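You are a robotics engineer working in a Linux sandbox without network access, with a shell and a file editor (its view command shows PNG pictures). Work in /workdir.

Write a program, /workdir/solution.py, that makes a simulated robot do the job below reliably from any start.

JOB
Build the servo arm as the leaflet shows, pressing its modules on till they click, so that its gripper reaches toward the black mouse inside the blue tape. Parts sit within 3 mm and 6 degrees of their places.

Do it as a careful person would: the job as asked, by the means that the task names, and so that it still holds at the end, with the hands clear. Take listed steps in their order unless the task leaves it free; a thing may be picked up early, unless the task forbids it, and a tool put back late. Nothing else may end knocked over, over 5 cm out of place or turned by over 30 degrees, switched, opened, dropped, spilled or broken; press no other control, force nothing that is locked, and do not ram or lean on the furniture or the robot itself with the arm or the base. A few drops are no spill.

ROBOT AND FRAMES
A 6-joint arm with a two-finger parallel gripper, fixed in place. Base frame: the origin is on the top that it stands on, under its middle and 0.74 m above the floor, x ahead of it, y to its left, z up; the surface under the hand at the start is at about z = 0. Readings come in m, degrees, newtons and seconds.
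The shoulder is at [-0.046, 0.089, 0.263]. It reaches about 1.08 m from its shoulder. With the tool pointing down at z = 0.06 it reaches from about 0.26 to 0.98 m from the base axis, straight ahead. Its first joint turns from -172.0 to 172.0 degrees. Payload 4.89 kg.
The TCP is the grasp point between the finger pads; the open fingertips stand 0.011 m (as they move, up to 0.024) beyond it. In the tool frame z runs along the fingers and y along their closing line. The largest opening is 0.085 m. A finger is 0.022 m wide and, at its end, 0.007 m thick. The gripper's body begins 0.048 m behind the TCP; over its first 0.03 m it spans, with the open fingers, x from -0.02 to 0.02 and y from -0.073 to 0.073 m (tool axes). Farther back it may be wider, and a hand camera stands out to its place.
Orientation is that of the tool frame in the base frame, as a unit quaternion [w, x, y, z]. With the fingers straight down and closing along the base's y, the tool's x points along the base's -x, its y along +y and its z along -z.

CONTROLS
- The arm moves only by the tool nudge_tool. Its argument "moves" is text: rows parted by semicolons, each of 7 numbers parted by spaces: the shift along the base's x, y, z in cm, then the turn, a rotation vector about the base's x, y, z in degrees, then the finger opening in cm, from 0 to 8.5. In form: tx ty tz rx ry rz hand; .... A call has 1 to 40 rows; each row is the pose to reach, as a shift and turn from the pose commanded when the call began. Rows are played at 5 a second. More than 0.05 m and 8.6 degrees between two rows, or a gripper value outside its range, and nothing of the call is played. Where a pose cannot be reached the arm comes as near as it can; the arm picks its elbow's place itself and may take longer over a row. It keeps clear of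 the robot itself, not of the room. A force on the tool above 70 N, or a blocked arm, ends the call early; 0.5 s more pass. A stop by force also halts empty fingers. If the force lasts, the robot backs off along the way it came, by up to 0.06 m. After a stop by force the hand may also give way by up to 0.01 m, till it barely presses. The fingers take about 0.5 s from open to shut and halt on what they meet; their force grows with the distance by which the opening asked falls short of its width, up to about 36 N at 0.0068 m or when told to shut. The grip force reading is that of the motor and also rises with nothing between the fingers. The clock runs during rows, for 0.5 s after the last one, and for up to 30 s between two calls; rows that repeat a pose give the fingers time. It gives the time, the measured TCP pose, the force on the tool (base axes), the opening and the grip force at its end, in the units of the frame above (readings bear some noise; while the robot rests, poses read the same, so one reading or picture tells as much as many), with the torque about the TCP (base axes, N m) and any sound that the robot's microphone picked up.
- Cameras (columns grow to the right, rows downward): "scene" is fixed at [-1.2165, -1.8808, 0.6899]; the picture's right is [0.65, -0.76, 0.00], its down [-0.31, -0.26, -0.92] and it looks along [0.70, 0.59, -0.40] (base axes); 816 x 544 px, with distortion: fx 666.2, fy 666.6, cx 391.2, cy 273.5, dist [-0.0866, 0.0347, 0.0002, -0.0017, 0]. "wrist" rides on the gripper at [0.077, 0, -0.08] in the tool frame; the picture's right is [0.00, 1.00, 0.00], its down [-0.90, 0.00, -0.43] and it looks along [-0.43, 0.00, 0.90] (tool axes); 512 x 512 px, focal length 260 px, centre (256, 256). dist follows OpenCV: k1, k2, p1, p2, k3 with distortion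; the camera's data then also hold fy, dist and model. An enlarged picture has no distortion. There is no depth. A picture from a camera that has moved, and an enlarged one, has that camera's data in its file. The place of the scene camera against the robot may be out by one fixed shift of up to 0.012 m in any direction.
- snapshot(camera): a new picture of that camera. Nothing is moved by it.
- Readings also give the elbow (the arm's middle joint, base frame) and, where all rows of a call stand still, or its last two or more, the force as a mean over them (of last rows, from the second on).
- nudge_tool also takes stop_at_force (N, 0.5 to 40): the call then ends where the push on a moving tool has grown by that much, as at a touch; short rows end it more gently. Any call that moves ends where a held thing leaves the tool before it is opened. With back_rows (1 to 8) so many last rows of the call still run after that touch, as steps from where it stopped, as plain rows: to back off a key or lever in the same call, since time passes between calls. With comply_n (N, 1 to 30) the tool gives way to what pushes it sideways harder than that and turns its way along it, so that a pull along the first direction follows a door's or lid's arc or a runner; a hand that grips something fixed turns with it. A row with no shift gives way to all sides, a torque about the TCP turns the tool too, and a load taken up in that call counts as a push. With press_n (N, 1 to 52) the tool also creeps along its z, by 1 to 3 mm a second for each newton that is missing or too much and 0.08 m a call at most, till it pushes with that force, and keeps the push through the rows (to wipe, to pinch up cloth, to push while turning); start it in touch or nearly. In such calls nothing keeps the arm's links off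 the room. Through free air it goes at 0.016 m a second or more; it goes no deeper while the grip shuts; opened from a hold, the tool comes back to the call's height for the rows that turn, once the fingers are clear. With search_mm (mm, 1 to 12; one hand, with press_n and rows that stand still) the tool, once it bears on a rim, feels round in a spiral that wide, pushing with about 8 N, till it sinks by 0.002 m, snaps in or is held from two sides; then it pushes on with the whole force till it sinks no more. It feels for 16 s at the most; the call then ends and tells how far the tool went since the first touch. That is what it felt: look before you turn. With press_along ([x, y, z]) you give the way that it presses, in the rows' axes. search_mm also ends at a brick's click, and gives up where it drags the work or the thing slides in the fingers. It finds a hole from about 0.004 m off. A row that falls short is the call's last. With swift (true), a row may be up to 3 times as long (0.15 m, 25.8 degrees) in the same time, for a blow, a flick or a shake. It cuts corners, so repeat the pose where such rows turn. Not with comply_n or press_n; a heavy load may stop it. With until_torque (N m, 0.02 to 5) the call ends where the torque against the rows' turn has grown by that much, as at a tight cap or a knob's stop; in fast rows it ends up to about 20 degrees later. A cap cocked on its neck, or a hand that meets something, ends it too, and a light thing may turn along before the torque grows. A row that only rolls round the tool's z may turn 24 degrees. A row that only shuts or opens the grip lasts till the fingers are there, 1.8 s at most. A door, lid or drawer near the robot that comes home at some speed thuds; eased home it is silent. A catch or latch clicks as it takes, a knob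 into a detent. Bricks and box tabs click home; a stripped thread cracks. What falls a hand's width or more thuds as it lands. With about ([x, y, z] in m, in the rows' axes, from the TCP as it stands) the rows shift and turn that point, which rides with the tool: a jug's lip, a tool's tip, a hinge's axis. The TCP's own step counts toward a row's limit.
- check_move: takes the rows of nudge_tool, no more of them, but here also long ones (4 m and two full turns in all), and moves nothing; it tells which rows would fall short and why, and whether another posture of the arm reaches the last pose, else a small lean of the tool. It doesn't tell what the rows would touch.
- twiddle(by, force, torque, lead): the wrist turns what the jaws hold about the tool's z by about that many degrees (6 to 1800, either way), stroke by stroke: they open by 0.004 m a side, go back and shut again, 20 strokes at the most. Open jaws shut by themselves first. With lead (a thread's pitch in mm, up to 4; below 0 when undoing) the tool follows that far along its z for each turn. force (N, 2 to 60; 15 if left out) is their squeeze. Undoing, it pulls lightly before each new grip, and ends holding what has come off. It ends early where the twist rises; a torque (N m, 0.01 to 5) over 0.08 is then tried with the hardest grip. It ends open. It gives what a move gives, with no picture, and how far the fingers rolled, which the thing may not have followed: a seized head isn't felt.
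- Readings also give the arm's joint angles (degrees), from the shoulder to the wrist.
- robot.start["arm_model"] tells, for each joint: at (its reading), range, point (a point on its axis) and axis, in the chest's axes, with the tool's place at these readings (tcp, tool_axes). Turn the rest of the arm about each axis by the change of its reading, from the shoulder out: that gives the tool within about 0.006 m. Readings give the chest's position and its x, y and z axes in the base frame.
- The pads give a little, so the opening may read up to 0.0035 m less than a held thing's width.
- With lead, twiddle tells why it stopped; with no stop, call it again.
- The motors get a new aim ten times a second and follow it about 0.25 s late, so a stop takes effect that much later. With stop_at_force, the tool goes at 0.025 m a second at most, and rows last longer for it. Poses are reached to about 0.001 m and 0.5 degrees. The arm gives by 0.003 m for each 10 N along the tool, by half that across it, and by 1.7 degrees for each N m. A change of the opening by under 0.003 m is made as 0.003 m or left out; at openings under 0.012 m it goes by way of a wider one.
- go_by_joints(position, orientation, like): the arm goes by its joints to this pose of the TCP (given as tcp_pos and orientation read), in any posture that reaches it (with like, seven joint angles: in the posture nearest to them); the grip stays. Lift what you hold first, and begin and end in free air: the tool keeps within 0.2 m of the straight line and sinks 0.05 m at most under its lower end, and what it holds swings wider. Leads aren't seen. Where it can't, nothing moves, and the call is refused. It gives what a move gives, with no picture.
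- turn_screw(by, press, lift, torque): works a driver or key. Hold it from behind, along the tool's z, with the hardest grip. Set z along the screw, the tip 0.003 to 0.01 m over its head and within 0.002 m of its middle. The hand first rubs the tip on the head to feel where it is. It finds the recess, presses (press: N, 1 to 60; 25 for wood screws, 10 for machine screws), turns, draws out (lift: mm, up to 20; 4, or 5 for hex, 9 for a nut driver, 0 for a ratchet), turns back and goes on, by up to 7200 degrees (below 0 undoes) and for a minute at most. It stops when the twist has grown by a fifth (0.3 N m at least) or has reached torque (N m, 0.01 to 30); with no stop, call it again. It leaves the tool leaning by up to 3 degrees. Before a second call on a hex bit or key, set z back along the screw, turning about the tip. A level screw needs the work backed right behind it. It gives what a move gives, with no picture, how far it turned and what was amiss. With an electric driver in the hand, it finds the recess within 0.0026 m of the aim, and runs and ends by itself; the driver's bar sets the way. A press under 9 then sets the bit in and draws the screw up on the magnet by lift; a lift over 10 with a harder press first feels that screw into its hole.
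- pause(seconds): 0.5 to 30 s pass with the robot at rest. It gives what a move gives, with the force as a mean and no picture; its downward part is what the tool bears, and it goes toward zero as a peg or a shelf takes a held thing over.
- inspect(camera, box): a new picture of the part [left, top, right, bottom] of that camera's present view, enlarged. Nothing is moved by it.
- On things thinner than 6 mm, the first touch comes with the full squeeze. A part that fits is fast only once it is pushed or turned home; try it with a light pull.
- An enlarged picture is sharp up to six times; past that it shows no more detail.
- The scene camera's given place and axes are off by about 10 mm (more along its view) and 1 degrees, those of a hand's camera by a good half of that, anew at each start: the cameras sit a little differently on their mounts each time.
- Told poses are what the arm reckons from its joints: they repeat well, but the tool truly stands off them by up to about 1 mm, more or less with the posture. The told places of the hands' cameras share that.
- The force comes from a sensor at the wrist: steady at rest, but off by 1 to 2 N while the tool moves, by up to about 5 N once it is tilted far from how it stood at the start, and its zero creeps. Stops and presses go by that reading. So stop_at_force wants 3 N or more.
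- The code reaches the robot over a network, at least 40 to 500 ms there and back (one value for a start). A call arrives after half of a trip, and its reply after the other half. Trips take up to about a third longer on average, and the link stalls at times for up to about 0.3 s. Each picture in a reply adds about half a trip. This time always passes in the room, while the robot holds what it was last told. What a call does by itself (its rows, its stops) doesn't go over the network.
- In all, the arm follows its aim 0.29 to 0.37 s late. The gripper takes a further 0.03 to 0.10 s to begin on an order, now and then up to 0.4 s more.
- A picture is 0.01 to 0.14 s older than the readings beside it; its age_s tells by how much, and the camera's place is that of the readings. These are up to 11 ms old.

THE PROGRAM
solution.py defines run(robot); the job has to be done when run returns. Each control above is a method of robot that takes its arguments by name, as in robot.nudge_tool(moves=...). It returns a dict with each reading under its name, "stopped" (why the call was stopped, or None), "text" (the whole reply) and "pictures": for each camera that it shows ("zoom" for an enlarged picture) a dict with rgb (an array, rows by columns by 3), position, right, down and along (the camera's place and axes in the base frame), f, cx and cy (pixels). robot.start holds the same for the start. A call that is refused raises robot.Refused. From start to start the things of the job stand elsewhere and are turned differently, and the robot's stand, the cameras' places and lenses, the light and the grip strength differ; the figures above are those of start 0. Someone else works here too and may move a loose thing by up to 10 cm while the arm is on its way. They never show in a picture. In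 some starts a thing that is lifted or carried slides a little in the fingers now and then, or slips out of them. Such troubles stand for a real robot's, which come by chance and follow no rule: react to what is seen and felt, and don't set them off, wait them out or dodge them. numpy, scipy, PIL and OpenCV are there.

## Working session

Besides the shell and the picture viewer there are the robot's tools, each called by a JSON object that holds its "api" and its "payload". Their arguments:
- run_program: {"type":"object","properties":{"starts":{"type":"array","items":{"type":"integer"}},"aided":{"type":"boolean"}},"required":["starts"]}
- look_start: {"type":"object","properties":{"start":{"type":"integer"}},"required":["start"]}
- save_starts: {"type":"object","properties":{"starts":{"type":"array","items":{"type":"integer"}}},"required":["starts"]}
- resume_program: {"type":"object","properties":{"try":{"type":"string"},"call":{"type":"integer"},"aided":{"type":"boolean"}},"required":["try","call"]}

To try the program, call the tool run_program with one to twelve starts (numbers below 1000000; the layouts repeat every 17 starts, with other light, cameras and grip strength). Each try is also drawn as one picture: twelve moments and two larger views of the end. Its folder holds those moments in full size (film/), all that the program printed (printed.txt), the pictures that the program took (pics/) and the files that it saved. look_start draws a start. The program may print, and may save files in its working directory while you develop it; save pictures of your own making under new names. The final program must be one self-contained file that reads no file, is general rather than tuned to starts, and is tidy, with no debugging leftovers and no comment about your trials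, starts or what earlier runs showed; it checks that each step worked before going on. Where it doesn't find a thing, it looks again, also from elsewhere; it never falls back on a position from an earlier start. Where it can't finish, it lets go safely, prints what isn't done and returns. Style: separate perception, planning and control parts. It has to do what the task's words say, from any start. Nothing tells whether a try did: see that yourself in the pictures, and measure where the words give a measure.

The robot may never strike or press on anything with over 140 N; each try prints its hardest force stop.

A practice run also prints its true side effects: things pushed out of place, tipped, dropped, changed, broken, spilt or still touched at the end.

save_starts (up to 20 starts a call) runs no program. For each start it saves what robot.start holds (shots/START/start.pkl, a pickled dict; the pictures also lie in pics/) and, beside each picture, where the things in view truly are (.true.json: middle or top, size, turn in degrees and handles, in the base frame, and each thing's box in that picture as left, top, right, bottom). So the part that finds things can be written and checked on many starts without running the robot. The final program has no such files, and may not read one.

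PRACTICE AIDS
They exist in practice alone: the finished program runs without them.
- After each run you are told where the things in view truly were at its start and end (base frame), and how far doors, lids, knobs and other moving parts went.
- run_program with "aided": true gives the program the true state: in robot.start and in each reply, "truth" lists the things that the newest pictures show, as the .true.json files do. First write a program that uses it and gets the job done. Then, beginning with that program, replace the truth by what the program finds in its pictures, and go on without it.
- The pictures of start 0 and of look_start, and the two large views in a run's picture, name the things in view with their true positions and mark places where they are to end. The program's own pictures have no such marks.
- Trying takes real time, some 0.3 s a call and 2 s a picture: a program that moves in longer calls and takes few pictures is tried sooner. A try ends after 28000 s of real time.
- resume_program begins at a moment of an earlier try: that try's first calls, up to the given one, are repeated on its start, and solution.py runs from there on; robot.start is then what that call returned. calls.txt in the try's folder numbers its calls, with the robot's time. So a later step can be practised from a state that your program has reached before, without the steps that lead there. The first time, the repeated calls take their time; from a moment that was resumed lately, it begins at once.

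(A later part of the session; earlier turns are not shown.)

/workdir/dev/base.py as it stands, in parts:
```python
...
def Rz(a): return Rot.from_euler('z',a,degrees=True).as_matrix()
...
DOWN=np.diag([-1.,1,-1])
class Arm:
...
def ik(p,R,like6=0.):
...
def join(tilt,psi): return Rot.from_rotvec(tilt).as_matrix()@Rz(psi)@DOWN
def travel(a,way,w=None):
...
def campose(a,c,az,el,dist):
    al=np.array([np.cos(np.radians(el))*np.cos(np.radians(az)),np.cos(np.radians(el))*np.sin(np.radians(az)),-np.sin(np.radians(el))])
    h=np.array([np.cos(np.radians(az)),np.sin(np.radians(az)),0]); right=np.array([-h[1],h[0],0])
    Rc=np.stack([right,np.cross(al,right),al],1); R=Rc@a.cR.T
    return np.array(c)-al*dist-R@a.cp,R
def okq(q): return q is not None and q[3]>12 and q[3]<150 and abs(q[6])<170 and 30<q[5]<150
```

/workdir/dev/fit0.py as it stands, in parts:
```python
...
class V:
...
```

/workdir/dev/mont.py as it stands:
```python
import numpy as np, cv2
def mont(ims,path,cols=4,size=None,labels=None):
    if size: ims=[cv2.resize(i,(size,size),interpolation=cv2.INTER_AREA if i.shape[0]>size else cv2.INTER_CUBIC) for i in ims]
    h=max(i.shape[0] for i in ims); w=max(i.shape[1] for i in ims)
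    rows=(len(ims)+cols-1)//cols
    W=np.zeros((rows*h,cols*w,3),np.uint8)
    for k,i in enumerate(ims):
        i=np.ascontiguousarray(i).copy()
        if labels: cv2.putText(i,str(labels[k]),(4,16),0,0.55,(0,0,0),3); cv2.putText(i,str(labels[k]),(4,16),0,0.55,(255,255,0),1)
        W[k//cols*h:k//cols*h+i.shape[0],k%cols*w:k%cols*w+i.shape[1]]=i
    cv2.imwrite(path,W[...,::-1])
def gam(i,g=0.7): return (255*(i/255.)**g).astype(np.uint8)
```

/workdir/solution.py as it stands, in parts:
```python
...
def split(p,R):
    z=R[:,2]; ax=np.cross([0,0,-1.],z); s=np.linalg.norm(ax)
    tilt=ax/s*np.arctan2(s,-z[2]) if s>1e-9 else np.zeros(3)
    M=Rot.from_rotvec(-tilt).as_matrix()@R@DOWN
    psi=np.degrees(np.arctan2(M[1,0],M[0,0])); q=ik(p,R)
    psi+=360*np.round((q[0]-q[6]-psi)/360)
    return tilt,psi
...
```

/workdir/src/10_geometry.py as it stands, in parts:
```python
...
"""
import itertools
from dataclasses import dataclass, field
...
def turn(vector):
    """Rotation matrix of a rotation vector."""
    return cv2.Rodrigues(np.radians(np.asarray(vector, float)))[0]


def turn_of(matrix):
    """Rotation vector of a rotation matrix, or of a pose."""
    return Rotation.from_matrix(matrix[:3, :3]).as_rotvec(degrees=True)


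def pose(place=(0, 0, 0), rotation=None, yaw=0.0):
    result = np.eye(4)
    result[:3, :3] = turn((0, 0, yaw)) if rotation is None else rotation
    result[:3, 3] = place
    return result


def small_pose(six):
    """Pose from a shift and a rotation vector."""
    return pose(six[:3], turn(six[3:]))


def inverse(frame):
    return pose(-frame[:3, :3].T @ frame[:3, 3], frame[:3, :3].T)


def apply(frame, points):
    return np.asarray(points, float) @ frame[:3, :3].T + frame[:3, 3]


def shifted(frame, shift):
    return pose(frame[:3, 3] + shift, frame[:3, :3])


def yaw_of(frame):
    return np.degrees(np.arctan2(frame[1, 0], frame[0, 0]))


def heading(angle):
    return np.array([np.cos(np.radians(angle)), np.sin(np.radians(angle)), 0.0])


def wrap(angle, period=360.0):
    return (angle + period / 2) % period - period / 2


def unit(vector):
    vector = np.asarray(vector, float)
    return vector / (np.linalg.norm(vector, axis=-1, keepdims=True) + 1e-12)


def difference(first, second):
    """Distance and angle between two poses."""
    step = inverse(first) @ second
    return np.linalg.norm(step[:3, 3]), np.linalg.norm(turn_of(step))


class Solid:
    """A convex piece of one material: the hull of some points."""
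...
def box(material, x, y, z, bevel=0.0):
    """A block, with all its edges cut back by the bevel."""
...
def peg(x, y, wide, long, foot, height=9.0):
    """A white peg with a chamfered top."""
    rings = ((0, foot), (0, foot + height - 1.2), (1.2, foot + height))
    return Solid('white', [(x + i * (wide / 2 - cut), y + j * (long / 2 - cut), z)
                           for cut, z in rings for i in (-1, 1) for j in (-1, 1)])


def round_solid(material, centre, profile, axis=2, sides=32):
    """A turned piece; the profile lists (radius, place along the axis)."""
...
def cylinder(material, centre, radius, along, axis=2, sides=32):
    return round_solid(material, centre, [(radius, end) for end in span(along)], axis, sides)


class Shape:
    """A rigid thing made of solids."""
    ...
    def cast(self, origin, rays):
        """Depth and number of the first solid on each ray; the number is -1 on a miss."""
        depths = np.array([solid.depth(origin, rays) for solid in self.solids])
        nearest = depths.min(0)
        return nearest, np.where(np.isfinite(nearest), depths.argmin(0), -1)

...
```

{"api": "run_program", "payload": {"starts": [1]}}

```text
start 1: the program ran to its end; ended at 66 s after 57 calls; force stops 0; side effects: none; picture: runs/005_start1/film.png
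truly, at the start (base frame, m): arm battery middle [0.355, 0.308, 0.013], turned -16.0 degrees; black mouse middle [0.446, 0.368, 0.016], turned -79.0 degrees; servo controller middle [0.598, -0.013, 0.012], turned -92.0 degrees; base servo middle [0.84, 0.347, 0.024], turned -35.0 degrees; turntable middle [0.678, 0.063, 0.012], turned -68.0 degrees; shoulder servo middle [0.835, 0.282, 0.024], turned -173.0 degrees; upper arm link middle [0.856, 0.214, 0.039], turned -116.0 degrees; blue elbow servo middle [1.001, 0.217, 0.024], turned 151.0 degrees; forearm tube middle [0.63, 0.391, 0.013], turned 10.0 degrees; counterweight middle [0.789, 0.147, 0.008], turned -133.0 degrees; wrist servo middle [0.269, 0.275, 0.033], turned -128.0 degrees; small gripper middle [0.414, 0.118, 0.06], turned -131.0 degrees; arm base board middle [0.605, 0.22, 0.019], turned 0.0 degrees; wooden gripper stand middle [0.305, 0.165, 0.047], turned 0.0 degrees; arm leaflet middle [0.591, 0.536, 0.133], turned 0.0 degrees
truly, at the end (base frame, m): arm battery middle [0.355, 0.308, 0.013], turned -16.0 degrees; black mouse middle [0.446, 0.368, 0.016], turned -79.0 degrees; servo controller middle [0.598, -0.013, 0.012], turned -92.0 degrees; turntable middle [0.678, 0.063, 0.012], turned -68.0 degrees; upper arm link middle [0.856, 0.214, 0.039], turned -116.0 degrees; blue elbow servo middle [1.001, 0.217, 0.024], turned 151.0 degrees; forearm tube middle [0.63, 0.391, 0.013], turned 10.0 degrees; counterweight middle [0.789, 0.147, 0.008], turned -133.0 degrees; wrist servo middle [0.269, 0.275, 0.033], turned -128.0 degrees; small gripper middle [0.414, 0.118, 0.06], turned -131.0 degrees; arm base board middle [0.605, 0.22, 0.019], turned 0.0 degrees

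[0.7203, -0.0497, 0.1501]
go: stopped in row 8: the force on the tool changed by as much as was asked; the commanded pose now lies on the row's line, as far along as the tool got 0.02382729527243913 time_s: 46.0
tcp_pos: [0.7211, -0.0497, 0.0238]
orientation: [0.0, 0.0, 1.0, 0.0]
ft_force: [0.0, 0.0, 1.1]
ft_torque: [0.01, -0.01, 0.01]
width: 0.0252
grip_force: 0.0
joint angles: [-16.0, 44.5, 0.0, 95.6, 140.1, 90.0, -15.9]
elbow: [0.3481, -0.0749, 0.5662]
joints allow a turn about the tool's z of: [190.0, -160.0]
chest position: [0.0003, 0.0001, 0.263]
chest axes: [[1.0, 0.0, 0.0], [0.0, 1.0, 0.0], [0.0, 0.0, 1.0]]
stopped in row 8: the force on the tool changed by as much as was asked; the commanded pose now lies on the row's line, as far along as the tool got
2.5 [0.7211, -0.0497, 0.0238] [0.1, 0.0, 0.8] 0.0252 0.0
[0.7196, -0.05, 0.1494]
go: stopped in row 8: the force on the tool changed by as much as was asked; the commanded pose now lies on the row's line, as far along as the tool got 0.02431028588889896 time_s: 54.5
tcp_pos: [0.7193, -0.0499, 0.0243]
orientation: [0.0, 0.0, 1.0, 0.0]
ft_force: [0.2, 0.5, 1.4]
ft_torque: [-0.06, 0.02, 0.01]
width: 0.0125
grip_force: 0.1
joint angles: [-16.0, 44.3, 0.0, 96.0, 140.2, 90.0, -16.0]
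elbow: [0.3472, -0.0751, 0.5671]
joints allow a turn about the tool's z of: [190.0, -160.0]
chest position: [0.0003, 0.0001, 0.263]
chest axes: [[1.0, 0.0, 0.0], [0.0, 1.0, 0.0], [0.0, 0.0, 1.0]]
stopped in row 8: the force on the tool changed by as much as was asked; the commanded pose now lies on the row's line, as far along as the tool got
1.2 [0.7193, -0.0499, 0.0243] [0.3, 0.5, 0.8] 0.0125 0.1
[0.72, -0.0504, 0.1496]
go: stopped in row 8: the force on the tool changed by as much as was asked; the commanded pose now lies on the row's line, as far along as the tool got 0.02370759372015642 time_s: 63.0
tcp_pos: [0.7206, -0.05, 0.0237]
orientation: [0.0, 0.0, 1.0, 0.0]
ft_force: [0.2, 0.2, 1.3]
ft_torque: [-0.03, 0.01, 0.01]
width: 0.0
grip_force: 26.6
joint angles: [-16.0, 44.4, 0.0, 95.7, 140.2, 90.0, -16.0]
elbow: [0.348, -0.0751, 0.567]
joints allow a turn about the tool's z of: [190.0, -160.0]
chest position: [0.0003, 0.0001, 0.263]
chest axes: [[1.0, 0.0, 0.0], [0.0, 1.0, 0.0], [0.0, 0.0, 1.0]]
stopped in row 8: the force on the tool changed by as much as was asked; the commanded pose now lies on the row's line, as far along as the tool got
0 [0.7205, -0.05, 0.0237] [-0.2, -0.1, 0.4] 0.0 27.0
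[0.7194, -0.0506, 0.1496]
```

```bash
cd /workdir && grep -E "^[0-9.]+ \[" runs/005_start1/printed.txt; python3 - <<'EOF'
import sys; sys.path.insert(0,'dev')
from mont import *; import pickle
L=pickle.load(open('runs/005_start1/log.pkl','rb'))
mont([gam(l['pics'][1]['rgb'],0.5) for l in L]+[gam(L[3]['pics'][0]['rgb'],0.5)],'pics/a.png',4,512,[l['last']['width'] for l in L]+[''])
EOF
```

```text
8.5 [0.7201, -0.0499, 0.0107] [0.5, 0.1, 0.6] 0.0853 0.3
7 [0.7197, -0.0493, 0.0162] [0.5, 0.0, 0.8] 0.0699 0.3
5.5 [0.7202, -0.0502, 0.0197] [0.3, -0.4, 0.7] 0.0551 0.1
4 [0.7193, -0.0505, 0.0223] [-0.1, -0.2, 0.7] 0.04 0.0
2.5 [0.7211, -0.0497, 0.0238] [0.1, 0.0, 0.8] 0.0252 0.0
1.2 [0.7193, -0.0499, 0.0243] [0.3, 0.5, 0.8] 0.0125 0.1
0 [0.7205, -0.05, 0.0237] [-0.2, -0.1, 0.4] 0.0 27.0
```

View /workdir/pics/a.png

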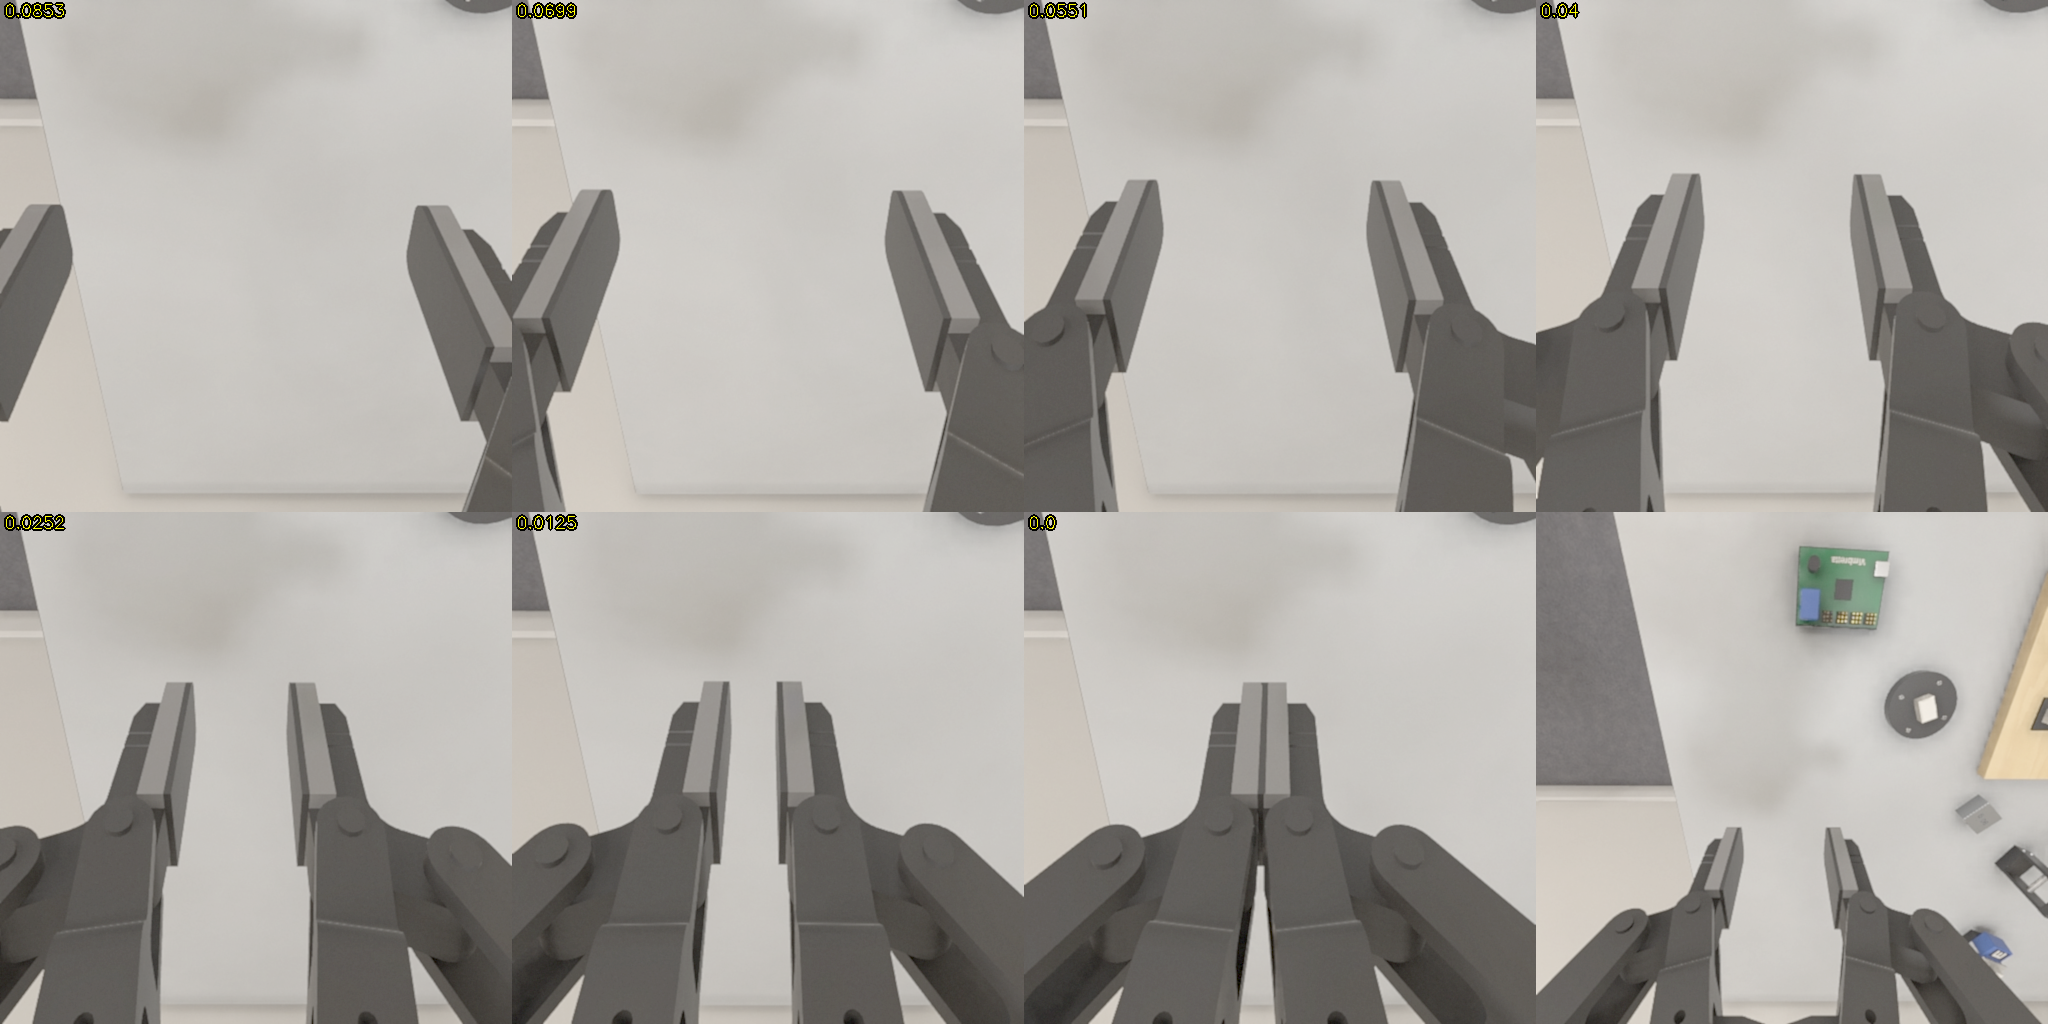

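```bash
cd /workdir && cat dev/base.py > solution.py; cat >> solution.py <<'EOF'
def run(robot):
    a=Arm(robot); log=[]
    s=robot.start['pictures']['scene']; R=np.stack([s['right'],s['down'],s['along']],1)
    def shot(c,size):
        q=R.T@(np.array(c)-s['position']); uv=q[:2]/q[2]*s['f']+[s['cx'],s['cy']]; h=size/q[2]*s['f']/2
        b=[int(max(0,uv[0]-h)),int(max(0,uv[1]-h)),int(min(816,uv[0]+h)),int(min(544,uv[1]+h))]
        log.append((robot.inspect(camera='scene',box=b)['pictures']['zoom'],a.last['tcp_pos'],a.last['orientation']))
    az=np.degrees(np.arctan2(s['along'][1],s['along'][0])); print(az)
    for yaw in (az-90,az-180):
        travel(a,[((0.55,-0.15,0.3),Rz(yaw)@DOWN),((0.55,-0.15,0.2),Rz(yaw)@DOWN)],w=4.0); shot((0.55,-0.15,0.28),0.3)
    travel(a,[((0.55,-0.15,0.35),DOWN)])
    for c,az,el in (((0.15,-0.05,0),180,75),((0.2,0.15,0),150,65)):
        p,Rr=campose(a,c,az,el,0.45); print(ik(p,Rr))
        if okq(ik(p,Rr)) or 1:
            travel(a,[(p,Rr)],w=8.5); log.append((robot.snapshot(camera='wrist')['pictures']['wrist'],a.last['tcp_pos'],a.last['orientation']))
    pickle.dump(log,open('log.pkl','wb'))
EOF
sed -i 's/((0.15,-0.05,0),180,75),((0.2,0.15,0),150,65)/((0.2,-0.05,0),120,80),((0.25,0.1,0),90,80)/' solution.py
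```

```text
(no output)
```

{"api": "run_program", "payload": {"starts": [4]}}

```text
start 4: the program crashed; ended at 13 s after 5 calls; force stops 0; side effects: none; picture: runs/006_start4/film.png
truly, at the start (base frame, m): arm battery middle [0.437, -0.127, 0.013], turned -79.0 degrees; black mouse middle [0.526, -0.043, 0.016], turned 47.0 degrees; servo controller middle [0.271, -0.177, 0.012], turned 167.0 degrees; red stop button middle [0.488, -0.362, 0.013], turned 14.0 degrees; base servo middle [0.802, -0.302, 0.024], turned -95.0 degrees; turntable middle [0.73, -0.477, 0.012], turned 19.0 degrees; shoulder servo middle [0.671, -0.536, 0.024], turned 86.0 degrees; upper arm link middle [0.827, -0.528, 0.039], turned -98.0 degrees; blue elbow servo middle [0.941, -0.268, 0.024], turned -115.0 degrees; forearm tube middle [0.976, -0.519, 0.013], turned -152.0 degrees; counterweight middle [0.523, -0.44, 0.008], turned 157.0 degrees; wrist servo middle [0.649, -0.13, 0.033], turned -58.0 degrees; small gripper middle [0.531, 0.12, 0.06], turned 169.0 degrees; white camera middle [0.695, -0.195, 0.013], turned 101.0 degrees; wooden gripper stand middle [0.332, -0.099, 0.047], turned -45.0 degrees
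truly, at the end (base frame, m): arm battery middle [0.437, -0.127, 0.013], turned -79.0 degrees; black mouse middle [0.526, -0.043, 0.016], turned 47.0 degrees; servo controller middle [0.271, -0.177, 0.012], turned 167.0 degrees; red stop button middle [0.488, -0.362, 0.013], turned 14.0 degrees; base servo middle [0.802, -0.302, 0.024], turned -95.0 degrees; turntable middle [0.73, -0.477, 0.012], turned 19.0 degrees; shoulder servo middle [0.671, -0.536, 0.024], turned 86.0 degrees; upper arm link middle [0.827, -0.528, 0.039], turned -98.0 degrees; blue elbow servo middle [0.941, -0.268, 0.024], turned -115.0 degrees; forearm tube middle [0.976, -0.519, 0.013], turned -152.0 degrees; counterweight middle [0.523, -0.44, 0.008], turned 157.0 degrees; wrist servo middle [0.649, -0.13, 0.033], turned -58.0 degrees; small gripper middle [0.531, 0.12, 0.06], turned 169.0 degrees; white camera middle [0.695, -0.195, 0.013], turned 101.0 degrees; arm base board middle [0.583, -0.272, 0.019], turned -45.0 degrees; arm leaflet middle [0.786, -0.033, 0.133], turned -45.0 degrees
62.0486902665088
None
Traceback (most recent call last):
  File "solution.py", line 103, in run
    travel(a,[(p,Rr)],w=8.5); log.append((robot.snapshot(camera='wrist')['pictures']['wrist'],a.last['tcp_pos'],a.last['orientation']))
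    ~~~~~~^^^^^^^^^^^^^^^^^^
  File "solution.py", line 69, in travel
    t0,s0=split(p0,R0); t1,s1=split(p1,R1); p1=np.array(p1,float)
                              ~~~~~^^^^^^^
  File "solution.py", line 62, in split
    psi+=360*np.round((q[0]-q[6]-psi)/360)
                       ~^^^
TypeError: 'NoneType' object is not subscriptable
```

```bash
cd /workdir && ls runs/006_start4/pics; python3 - <<'EOF'
import sys,json,glob; sys.path.insert(0,'dev')
from mont import *; from base import *
ims=[]
for f,yaw in zip(sorted(glob.glob('runs/006_start4/pics/*zoom.png')),(62.05-90,62.05-180)):
    im=gam(cv2.imread(f)[...,::-1],0.6).copy(); c=json.load(open(f[:-3]+'json')); R=np.stack([c['right'],c['down'],c['along']],1); T=Rz(yaw)@DOWN
    def px(p):
        q=R.T@(np.array([0.55,-0.15,0.2])+T@np.array(p)/1000-c['position']); return tuple(np.round(q[:2]/q[2]*c['f']+[c['cx'],c['cy']]).astype(int))
    ax=0 if len(ims)==0 else 1
    for a in range(-100,101,20):
        for z in range(-160,21,20):
            p=[0,0,z]; p[ax]=a; cv2.circle(im,px(p),2,(255,0,255) if a and z else (255,255,0),-1)
    ims.append(im)
mont(ims,'pics/a.png',2)
EOF
```

```text
000_scene.json
000_scene.png
000_wrist.json
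000_wrist.png
002_zoom.json
002_zoom.png
005_zoom.json
005_zoom.png
```

View /workdir/pics/a.png

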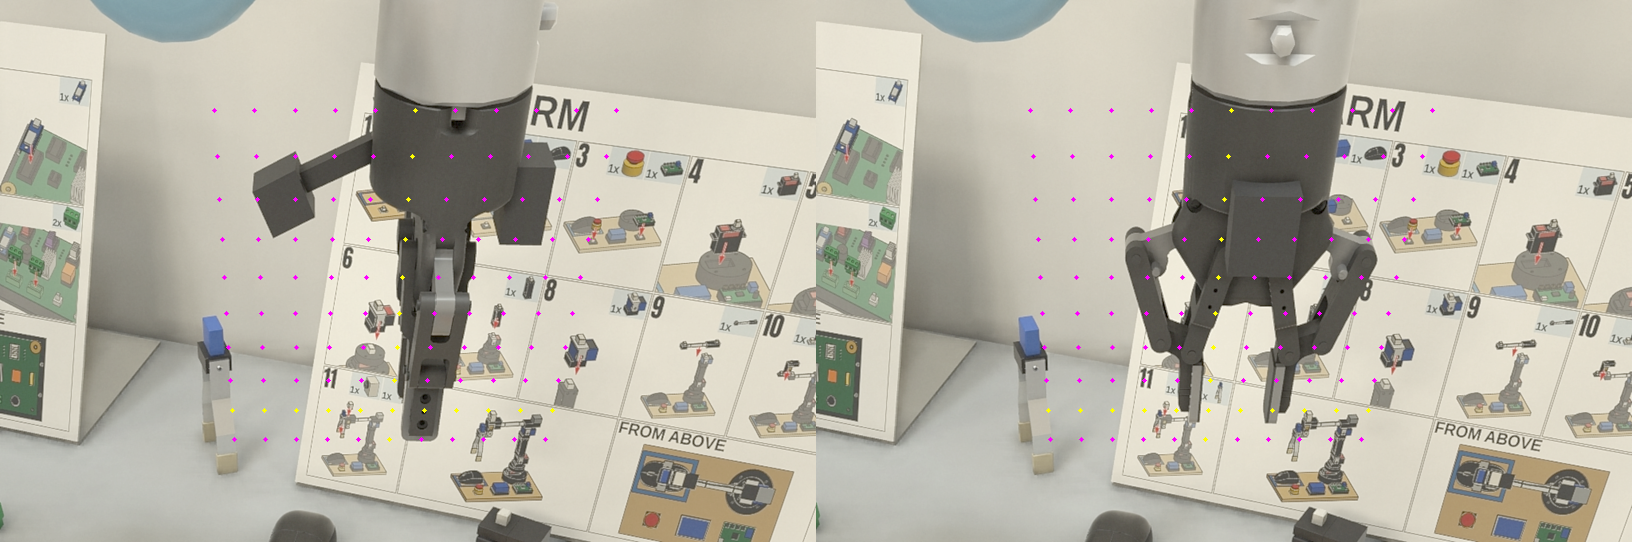

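```bash
cd /workdir && python3 - <<'EOF'
import sys,pickle; sys.path.insert(0,'dev')
exec(open('dev/fit0.py').read())
# mouse: outline from above and profile from the side
L=pickle.load(open('runs/004_start1/log.pkl','rb'))
c=np.array([3.18,-12.11,-1.72,-0.19,0.45,-0.42])+[0,1.1,-1.9,0.07,-0.03,0.02]
vs=[V(l['pic']) for l in L if l['name']=='black mouse']
T=pose((444.6,367.7,0.5),yaw=-79)
g=np.mgrid[-50:50.1:0.5,-30:30.1:0.5,0:36.1:1].reshape(3,-1).T; keep=np.ones(len(g),bool)
for v in vs:
    v.cam=v.told@small_pose(c); m=(v.im.mean(2)<95).astype(np.uint8); n,lab=cv2.connectedComponents(m); k=np.bincount(lab[200:312,200:312].ravel())[1:].argmax()+1
    m=ndimage.binary_fill_holes(cv2.morphologyEx((lab==k).astype(np.uint8),cv2.MORPH_CLOSE,np.ones((9,9))))
    uv=np.clip(np.round(v.px(apply(T,g))).astype(int),0,511); keep&=m[uv[:,1],uv[:,0]]
G=g[keep]; print(G.min(0),G.max(0))
for x in (-45,-44,-42,-38,-32,-24,-16,-8,0,8,16,24,32,38,42,44,45):
    s=G[G[:,0]==x]
    if len(s): print(x,'top',s[:,2].max(),' '.join('%d:[%.1f,%.1f]'%(z,s[s[:,2]==z,1].min(),s[s[:,2]==z,1].max()) for z in (0,6,12,16,20,24,28) if (s[:,2]==z).any()))
EOF
```

```text
[-46.5 -25.5   0. ] [46.  28.5 36. ]
-45 top 8.0 0:[-10.5,10.0] 6:[-7.0,8.5]
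-44 top 11.0 0:[-12.5,12.5] 6:[-11.5,13.0]
-42 top 16.0 0:[-16.0,16.0] 6:[-15.0,17.5] 12:[-8.5,8.5] 16:[0.5,0.5]
-38 top 20.0 0:[-19.5,20.0] 6:[-19.0,21.5] 12:[-15.0,16.5] 16:[-2.0,4.0] 20:[-1.5,3.0]
-32 top 24.0 0:[-23.0,23.5] 6:[-22.5,25.5] 12:[-20.5,20.0] 16:[-14.5,16.5] 20:[-2.0,4.0] 24:[-1.5,3.0]
-24 top 30.0 0:[-24.5,25.0] 6:[-24.5,26.0] 12:[-23.5,25.0] 16:[-20.5,20.5] 20:[-17.0,18.5] 24:[-11.0,11.5] 28:[-2.0,3.0]
-16 top 35.0 0:[-25.0,26.0] 6:[-24.0,26.0] 12:[-24.0,25.0] 16:[-23.0,24.5] 20:[-22.0,21.0] 24:[-18.5,18.5] 28:[-12.5,12.5]
-8 top 36.0 0:[-25.0,26.5] 6:[-24.5,27.0] 12:[-23.5,25.5] 16:[-23.0,24.5] 20:[-23.0,24.0] 24:[-20.5,21.0] 28:[-14.5,15.0]
0 top 36.0 0:[-25.0,26.0] 6:[-25.0,27.5] 12:[-24.5,26.0] 16:[-23.5,25.0] 20:[-23.0,24.0] 24:[-22.0,22.5] 28:[-16.0,16.5]
8 top 36.0 0:[-25.5,27.0] 6:[-25.0,27.5] 12:[-24.5,26.5] 16:[-24.0,26.0] 20:[-23.0,25.0] 24:[-22.5,23.5] 28:[-17.0,17.5]
16 top 36.0 0:[-25.0,27.0] 6:[-25.0,27.5] 12:[-24.5,27.0] 16:[-24.5,26.0] 20:[-23.5,25.5] 24:[-22.5,22.5] 28:[-16.5,17.0]
24 top 36.0 0:[-24.5,26.5] 6:[-24.5,26.5] 12:[-24.0,26.5] 16:[-24.0,26.0] 20:[-24.0,25.5] 24:[-20.0,19.5] 28:[-14.0,14.0]
32 top 32.0 0:[-22.0,23.5] 6:[-22.5,24.0] 12:[-22.0,23.0] 16:[-21.0,22.5] 20:[-20.0,19.0] 24:[-13.5,13.0] 28:[-7.0,6.5]
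38 top 25.0 0:[-18.5,20.5] 6:[-18.5,20.0] 12:[-17.5,18.5] 16:[-16.5,16.5] 20:[-10.0,9.5] 24:[-2.0,2.0]
42 top 17.0 0:[-14.5,15.5] 6:[-14.0,15.5] 12:[-12.0,13.0] 16:[-4.5,3.5]
44 top 11.0 0:[-10.5,12.0] 6:[-9.5,11.0]
45 top 7.0 0:[-7.5,9.0] 6:[-6.5,6.0]
```

```bash
cd /workdir && cat > dev/mouse.py <<'EOF'
exec(open('dev/fit0.py').read())
from scipy.optimize import least_squares
L=pickle.load(open('runs/004_start1/log.pkl','rb'))
c=np.array([3.18,-12.11,-1.72,-0.19,0.45,-0.42])+[0,1.1,-1.9,0.07,-0.03,0.02]
vs=[V(l['pic']) for l in L if l['name']=='black mouse']
XS=np.array([-46,-44,-39,-31,-21,-6,7,19,30,38,44,46.])
hw0=np.array([5,12,19,23,24.5,24,25,26,24,19,11,4.]); h0=np.array([9,12,17,22,27,31,32,31,27,22,14,9.])
def ring(x,w,h,b=0.35,n=5):
    a=np.linspace(0,np.pi/2,n); y=np.r_[w,w*np.cos(a)]; z=np.r_[0,h*b+h*(1-b)*np.sin(a)]
    return np.array([(x,s*yy,zz) for yy,zz in zip(y,z) for s in(-1,1)])
Cs=[]
for v in vs:
    v.cam=v.told@small_pose(c); m=(v.im.mean(2)<100).astype(np.uint8); n,lab=cv2.connectedComponents(cv2.morphologyEx(m,cv2.MORPH_OPEN,np.ones((5,5)))); k=np.bincount(lab[200:312,200:312].ravel())[1:].argmax()+1
    m=ndimage.binary_fill_holes(lab==k); Cs.append(max(cv2.findContours(m.astype(np.uint8),cv2.RETR_EXTERNAL,cv2.CHAIN_APPROX_NONE)[0],key=len)[::6,0].astype(float))
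def res(x):
    T=pose((444.6+x[0],367.7+x[1],0.5),yaw=-79+x[2]); R=[ring(a,w,h,x[3]) for a,w,h in zip(XS,x[4:16],x[16:28])]; out=[]
    for j,(v,C) in enumerate(zip(vs,Cs)):
        d=[]
        for part in (R[:6],R[5:]):
            e=ConvexHull(v.px(apply(T,np.concatenate(part)))).equations; d.append(((C+x[28+2*j:30+2*j])@e[:,:2].T+e[:,2]).max(1))
        out.append((np.min(d,0)+0.5)/4.3)
    return np.r_[np.concatenate(out),(x[4:16]-hw0)*.1,(x[16:28]-h0)*.1,x[28:]*.3]
r=least_squares(res,np.r_[0,0,0,0.35,hw0,h0,np.zeros(8)],loss='soft_l1',f_scale=.3); x=r.x
print(np.median(abs(r.fun)),x[:4].round(2),list(zip(XS.astype(int).tolist(),x[4:16].round(1).tolist(),x[16:28].round(1).tolist())))
EOF
python3 dev/mouse.py
```

```text
0.22493077923312804 [0.85 1.45 0.01 0.17] [(-46, 7.0, 2.5), (-44, 14.4, 9.6), (-39, 20.5, 16.7), (-31, 25.1, 22.6), (-21, 26.6, 29.4), (-6, 27.0, 33.4), (7, 25.3, 35.2), (19, 27.5, 34.0), (30, 25.0, 30.0), (38, 20.5, 23.0), (44, 13.4, 13.0), (46, 5.8, 4.2)]
```

```bash
cd /workdir && cat > src/20_kit.py <<'EOF'


# ======================================================================================
# The kit, the things round it and the robot's hand
# ======================================================================================

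@dataclass(frozen=True)
class Pinch:
    """A place where a part can be held, in the part's own frame."""
    closing: tuple          # the line along which the fingers close
    point: tuple            # midway between the two faces that they meet
    width: float
    depth: float            # how far the fingertips reach past the point
    seats: bool = True      # whether the part may be pressed home in this hold


@dataclass(frozen=True)
class Part:
    """A loose part. Its frame lies in its underside, with the axes of the board when built in."""
    shape: Shape
    seat: tuple             # where its frame goes, in the board's frame
    mate: tuple             # the middle of its socket or plug, in its own frame
    travel: float           # how far it slides on from the first touch till it is home
    period: float           # the least turn after which it looks and fits the same
    pinches: tuple
    clicks: bool = True
    keyed_unseen: bool = False


X, Y, Z = (1, 0, 0), (0, 1, 0), (0, 0, 1)
DECK = 13.7                 # the board's top over the table
COLUMN = (75.0, 35.0)       # the axis of the arm on the board


def all_round(height, width, depth):
    return tuple(Pinch(tuple(heading(a)), (0, 0, height), width, depth) for a in range(0, 180, 15))


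def joint_servo(body, label):
    return Shape(box('black', 30, 32, (0, 12.5)), box(body, (-9, 29.8), 33.6, (12.5, 32.3), 0.6),
                 box(label, (12.3, 28.2), 26, (32.3, 32.4)), box('metal', 22, 41.5, (35, 38)),
                 box('metal', 16, (18.3, 20.7), (14, 35)), box('metal', 16, (-20.7, -18.3), (14, 35)),
                 peg(0, 0, 12, 18, 38, 10))


def gripper_jaw(side):
    bend = [(x, side * (y + t), z) for x in (-8, 8) for t in (0, 2.5) for y, z in ((14, 66), (25, 36))]
    return (box('metal', 16, sorted((14 * side, 16.5 * side)), (66, 96)), Solid('metal', bend),
            box('metal', 16, sorted((25 * side, 27.5 * side)), (16, 36)),
            box('tan', 17.5, sorted((23.5 * side, 28.5 * side)), (0, 16)))


def mouse_shape():
    stations = [(-46, 6, 8), (-44, 13, 11), (-39, 19.5, 16), (-31, 23.3, 21.5), (-21, 24.7, 26.5),
                (-6, 24.3, 30.7), (7, 25.3, 32), (19, 26, 31), (30, 23.8, 27.3), (38, 19, 21.5),
                (44, 11.5, 13), (46, 5, 8)]
    angles = np.radians([0, 25, 50, 72])
    rings = [[(x, side * half * np.cos(a), z) for side in (-1, 1) for a, z in
              [(0, 0)] + [(a, high * (0.4 + 0.61 * np.sin(a))) for a in angles]]
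             for x, half, high in stations]
    return Shape(Solid('gloss', np.concatenate(rings[:6])), Solid('gloss', np.concatenate(rings[5:])),
                 cylinder('wheel', (-28, 20.5), 7, 6, axis=1, sides=12))


JOINT_PINCHES = (Pinch(Y, (0, 0, 31), 41.5, 5), Pinch(Y, (21, 0, 23), 33.6, 7, False),
                 Pinch(X, (0, 0, 43), 12, 4, False), Pinch(X, (0, 0, 6), 30, 4, False),
                 Pinch(Z, (0, 0, 24), 48, 6, False))

PARTS = {
    'battery': Part(
        Shape(box('blue', 49.5, 33.5, (0, 25.5), 1.2)), (-5, -48, DECK + 2), (0, 0, 0), 10, 180,
        (Pinch(Y, (0, 0, 19), 34, 6), Pinch(X, (0, 0, 19), 50, 6), Pinch(Z, (0, 0, 13), 26, 6, False))),
    'mouse': Part(
        mouse_shape(), (-85, 35, DECK), (0, 0, 0), 0, 360, (Pinch(Y, (4, 0, 12), 51, 8),), clicks=False),
    'stop button': Part(
        Shape(cylinder('yellow', (0, 0), 14.9, (0, 14.5)), cylinder('black', (0, 0), 8, (14.5, 19), sides=12),
              round_solid('red', (0, 0), [(13, 19), (13, 23.2), (9, 25.2), (3, 26.3)])),
        (-85, -48, DECK + 2.5), (0, 0, 0), 10, 15, all_round(9, 30, 6)[:1], keyed_unseen=True),
    'controller': Part(
        Shape(box('black', 60, 46, (0, 12)), box('green', 59.4, 45.4, (12, 13)),
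              box('blue', (15, 27), (2, 19), (13, 23)), box('black', (-8, 4), 12, (13, 14.7)),
              cylinder('black', (20, -12), 4, (13, 23), sides=12), box('metal', (-30, -21), (-16, -8), (13, 17)),
              *[box('black', (x - 3.7, x + 3.7), (13, 20.5), (13, 16.5)) for x in (-22, -12, -2, 8)]),
        (78, -48, DECK + 2.5), (0, 0, 0), 10, 360,
        (Pinch(Y, (0, 0, 8), 46, 5.5), Pinch(X, (0, 0, 8), 60, 5.5), Pinch(Z, (-4, 0, 7.5), 15, 4, False))),
    'base servo': Part(
        Shape(box('black', 39.6, 19.6, (0, 36), 0.6), box('black', (-26.6, -19.8), 18, (24.5, 27)),
              box('black', (19.8, 26.6), 18, (24.5, 27)), cylinder('black', (10, 0), 7.5, (36, 38), sides=16),
              peg(10, 0, 8, 8, 38, 9.5), box('red', (-16, -2), 14.6, (36, 36.1)),
              box('red', 26, (-9.9, -9.8), (27.5, 35))),
        (COLUMN[0] - 10, COLUMN[1], DECK), (0, 0, 0), 23.5, 360,
        (Pinch(Y, (0, 0, 31), 20, 4.5), Pinch(X, (0, 0, 32), 40, 3), Pinch(Z, (-8, 0, 18), 36, 6, False))),
    'turntable': Part(
        Shape(cylinder('black', (0, 0), 28, (0, 13)), peg(0, 0, 12, 18, 13, 10)),
        (*COLUMN, DECK + 38), (0, 0, 0), 9.5, 180,
        all_round(7, 56, 5) + (Pinch(X, (0, 0, 18), 12, 4, False), Pinch(Y, (0, 0, 18), 18, 4, False),
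                               Pinch(Z, (0, 0, 11.5), 23, 4, False))),
    'shoulder servo': Part(joint_servo('black', 'red'), (*COLUMN, DECK + 51), (0, 0, 0), 10, 360, JOINT_PINCHES),
    'upper arm link': Part(
        Shape(box('black', 26, 32, (0, 13)), box('black', 24, (13, 16), (13, 60)),
              box('black', 24, (-16, -13), (13, 60)), box('black', 26, 32, (60, 68)), peg(0, 0, 12, 18, 68, 10),
              cylinder('metal', (0, 37), 2.5, 26, axis=1, sides=12)),
        (*COLUMN, DECK + 89), (0, 0, 0), 10, 180,
        (Pinch(Y, (0, 0, 52), 32, 9), Pinch(X, (0, 0, 62), 26, 10))),
    'elbow servo': Part(joint_servo('blue', 'black'), (*COLUMN, DECK + 157), (0, 0, 0), 10, 360, JOINT_PINCHES),
    'forearm': Part(
        Shape(box('black', (-83, -59.2), 27.8, (0, 15)), peg(-71, 0, 12, 18, 15, 10),
              cylinder('metal', (0, 7.5), 6, (-59.2, 25.2), axis=0, sides=16),
              box('black', (25.2, 83), 27.8, (0, 15)), peg(69, 0, 12, 12, 15, 10)),
        (COLUMN[0] - 39, COLUMN[1], DECK + 195), (39, 0, 0), 10, 360,
        (Pinch(Y, (39, 0, 8), 28, 5.5), Pinch(Y, (8, 0, 7.5), 12, 5, False), Pinch(Y, (70, 0, 8), 28, 5.5, False),
         Pinch(Y, (-71, 0, 8), 28, 5.5, False), Pinch(Z, (39, 0, 7.5), 15, 6, False))),
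    'counterweight': Part(
        Shape(box('steel', 28, 28, (0, 15.6))), (COLUMN[0] + 30, COLUMN[1], DECK + 210), (0, 0, 0), 10, 90,
        (Pinch(Y, (0, 0, 9), 28, 6.5), Pinch(Z, (0, 0, 8), 16, 6, False))),
    'wrist servo': Part(
        Shape(box('black', (13, 37), 27.8, (43, 56)), box('black', (-11, 13), 27.8, (48, 56)),
              peg(3, 0, 8, 8, 56, 9.5), box('black', 19.8, 33.8, (4.5, 47), 0.6),
              box('metal', (-37, 9), 23.6, (0, 4)), peg(-25, 0, 12, 18, 4, 10)),
        (-60, COLUMN[1], DECK + 167), (25, 0, 43), 10, 360,
        (Pinch(Y, (25, 0, 50), 28, 5), Pinch(Y, (0, 0, 36), 34, 8, False), Pinch(X, (0, 0, 28), 20, 8, False))),
    'gripper': Part(
        Shape(box('black', 22, 28, (85, 98)), box('blue', 12.3, 23, (98, 119), 0.6), *gripper_jaw(1), *gripper_jaw(-1)),
        (-85, COLUMN[1], DECK + 86), (0, 0, 85), 10, 180,
        (Pinch(Y, (0, 0, 111), 23, 7.5), Pinch(Y, (0, 0, 91), 33, 6, False), Pinch(X, (0, 0, 92), 22, 6, False))),
    'camera': Part(
        Shape(box('white', (-6, 12), 24, (0, 25.7)), cylinder('black', (0, 17.3), 6.7, (-12, -6), axis=0, sides=16)),
        (-60, COLUMN[1], DECK + 223), (3, 0, 0), 9.5, 360,
        (Pinch(Y, (3, 0, 14), 24, 8), Pinch(Z, (3, 0, 13), 26, 6, False), Pinch(X, (0, 0, 17), 24, 6, False))),
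}

BOARD = Shape(
    box('wood', 280, 170, (DECK - 12, DECK), 0.5), cylinder('black', COLUMN, 42, (DECK, DECK + 23.3)),
    *[box('tape', x, y, (DECK, DECK + 0.1)) for x, y in (((-138, -32), (-4, 4)), ((-138, -32), (66, 74)),
                                                         ((-138, -130), (4, 66)), ((-40, -32), (4, 66)))],
    box('black', (-98.9, -71.1), (-61.9, -34.1), (DECK, DECK + 2.5)), peg(-85, -48, 12.2, 12.2, DECK + 2.5, 10.3),
    box('black', (64.1, 91.9), (-61.9, -34.1), (DECK, DECK + 2.5)), peg(78, -48, 12.2, 18.2, DECK + 2.5, 10.3),
    box('black', (-33.5, 23.5), (-68.5, -27.5), (DECK, DECK + 11.8)))

STAND = Shape(box('wood', 60, 40, (0, 8.5)), box('wood', 18, 24.5, (8.5, 87)), cylinder('wood', (0, 0), 5, (87, 93), sides=12))

LEAFLET = Shape(Solid('paper', [(x, y, z) for x in (-210, 210) for y, z in ((-96, 0), (96, 0), (45, 265))]))

DOWNWARD = np.diag([-1.0, 1.0, -1.0])
TOLD_MOUNT = pose((77, 0, -80), turn((0, -25.5, 0)) @ turn((0, 0, 90)))
FULL_OPENING = 85.0
FULL_GRIP = 0.0


def tip_reach(opening):
    """How far the fingertips stand beyond the TCP."""
    return float(np.interp(opening, [0, 12, 25, 40, 55, 70, 85.3], [24.0, 24.5, 24.0, 22.5, 19.9, 16.4, 10.9]))


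def hand_boxes(opening):
    """The hand as boxes (low corner, high corner) in the tool's frame; the two pads come first."""
    half, tip = opening / 2, tip_reach(opening)
    finger = [(11, half, half + 7.5, tip - 38, tip), (8, half + 7.5, half + 14, tip - 45, tip - 5),
              (20, half + 1, half + 32, tip - 60, tip - 38)]
    boxes = [((-x, min(s * y0, s * y1), z0), (x, max(s * y0, s * y1), z1)) for x, y0, y1, z0, z1 in finger for s in (-1, 1)]
    links = max(68, half + 32)
    boxes += [((-20, -links, -95), (20, links, tip - 60)), ((-57, -40, -160), (40, 40, -70)), ((35, -22, -135), (108, 22, -68))]
    return np.array(boxes, float)
EOF
cat > src/30_edges.py <<'EOF'


# ======================================================================================
# Perception
# ======================================================================================

# How the materials look, as red, green and blue over those of the table.
COLOURS = {
    'table': (1, 1, 1), 'black': (0.2, 0.2, 0.2), 'gloss': (0.2, 0.2, 0.2), 'wheel': (0.35, 0.35, 0.37),
    'white': (1.2, 1.2, 1.15), 'metal': (1, 1, 1), 'steel': (0.7, 0.7, 0.7), 'blue': (0.25, 0.45, 1.0),
    'red': (1.2, 0.3, 0.25), 'yellow': (0.9, 0.7, 0.15), 'green': (0.2, 0.6, 0.35), 'wood': (1.25, 1.0, 0.65),
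    'tape': (0.4, 0.7, 1.1), 'tan': (0.8, 0.75, 0.5), 'paper': (1.2, 1.15, 1.1),
}
SHINY = ('metal', 'steel')
CREASED = ('white', 'steel')


class Lens:
    """Where the wrist camera truly sits on the tool; the calibration moves it."""

    def __init__(self):
        self.mount = TOLD_MOUNT.copy()


class View:
    """One picture of the wrist camera, with the tool's pose and opening at that moment."""

    def __init__(self, picture, tool, opening, lens):
        self.rgb = picture['rgb']
        self.focal = picture['f']
        self.centre = np.array([picture['cx'], picture['cy']]) - 0.5
        self.size = np.array(self.rgb.shape[1::-1])
        self.tool, self.opening, self.lens = tool, opening, lens

    @property
    def frame(self):
        return self.tool @ self.lens.mount

    @functools.cached_property
    def smooth(self):
        return cv2.GaussianBlur(self.rgb.astype(np.float32), (0, 0), 0.8)

    def pixels(self, points):
        seen = apply(inverse(self.frame), points)
        return seen[..., :2] / np.maximum(seen[..., 2:], 1.0) * self.focal + self.centre

    def rays(self, pixels):
        """Rays through pixels, scaled to advance by one along the camera's axis."""
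        return np.c_[(pixels - self.centre) / self.focal, np.ones(len(pixels))] @ self.frame[:3, :3].T

    def holds(self, pixels, margin=0):
        return ((pixels > margin) & (pixels < self.size - 1 - margin)).all(-1)

    def sample(self, image, pixels):
        grid = pixels.astype(np.float32)
        return cv2.remap(image, grid[..., 0], grid[..., 1], cv2.INTER_LINEAR, borderMode=cv2.BORDER_REPLICATE)

    def behind_hand(self, pixels, grow=1.0):
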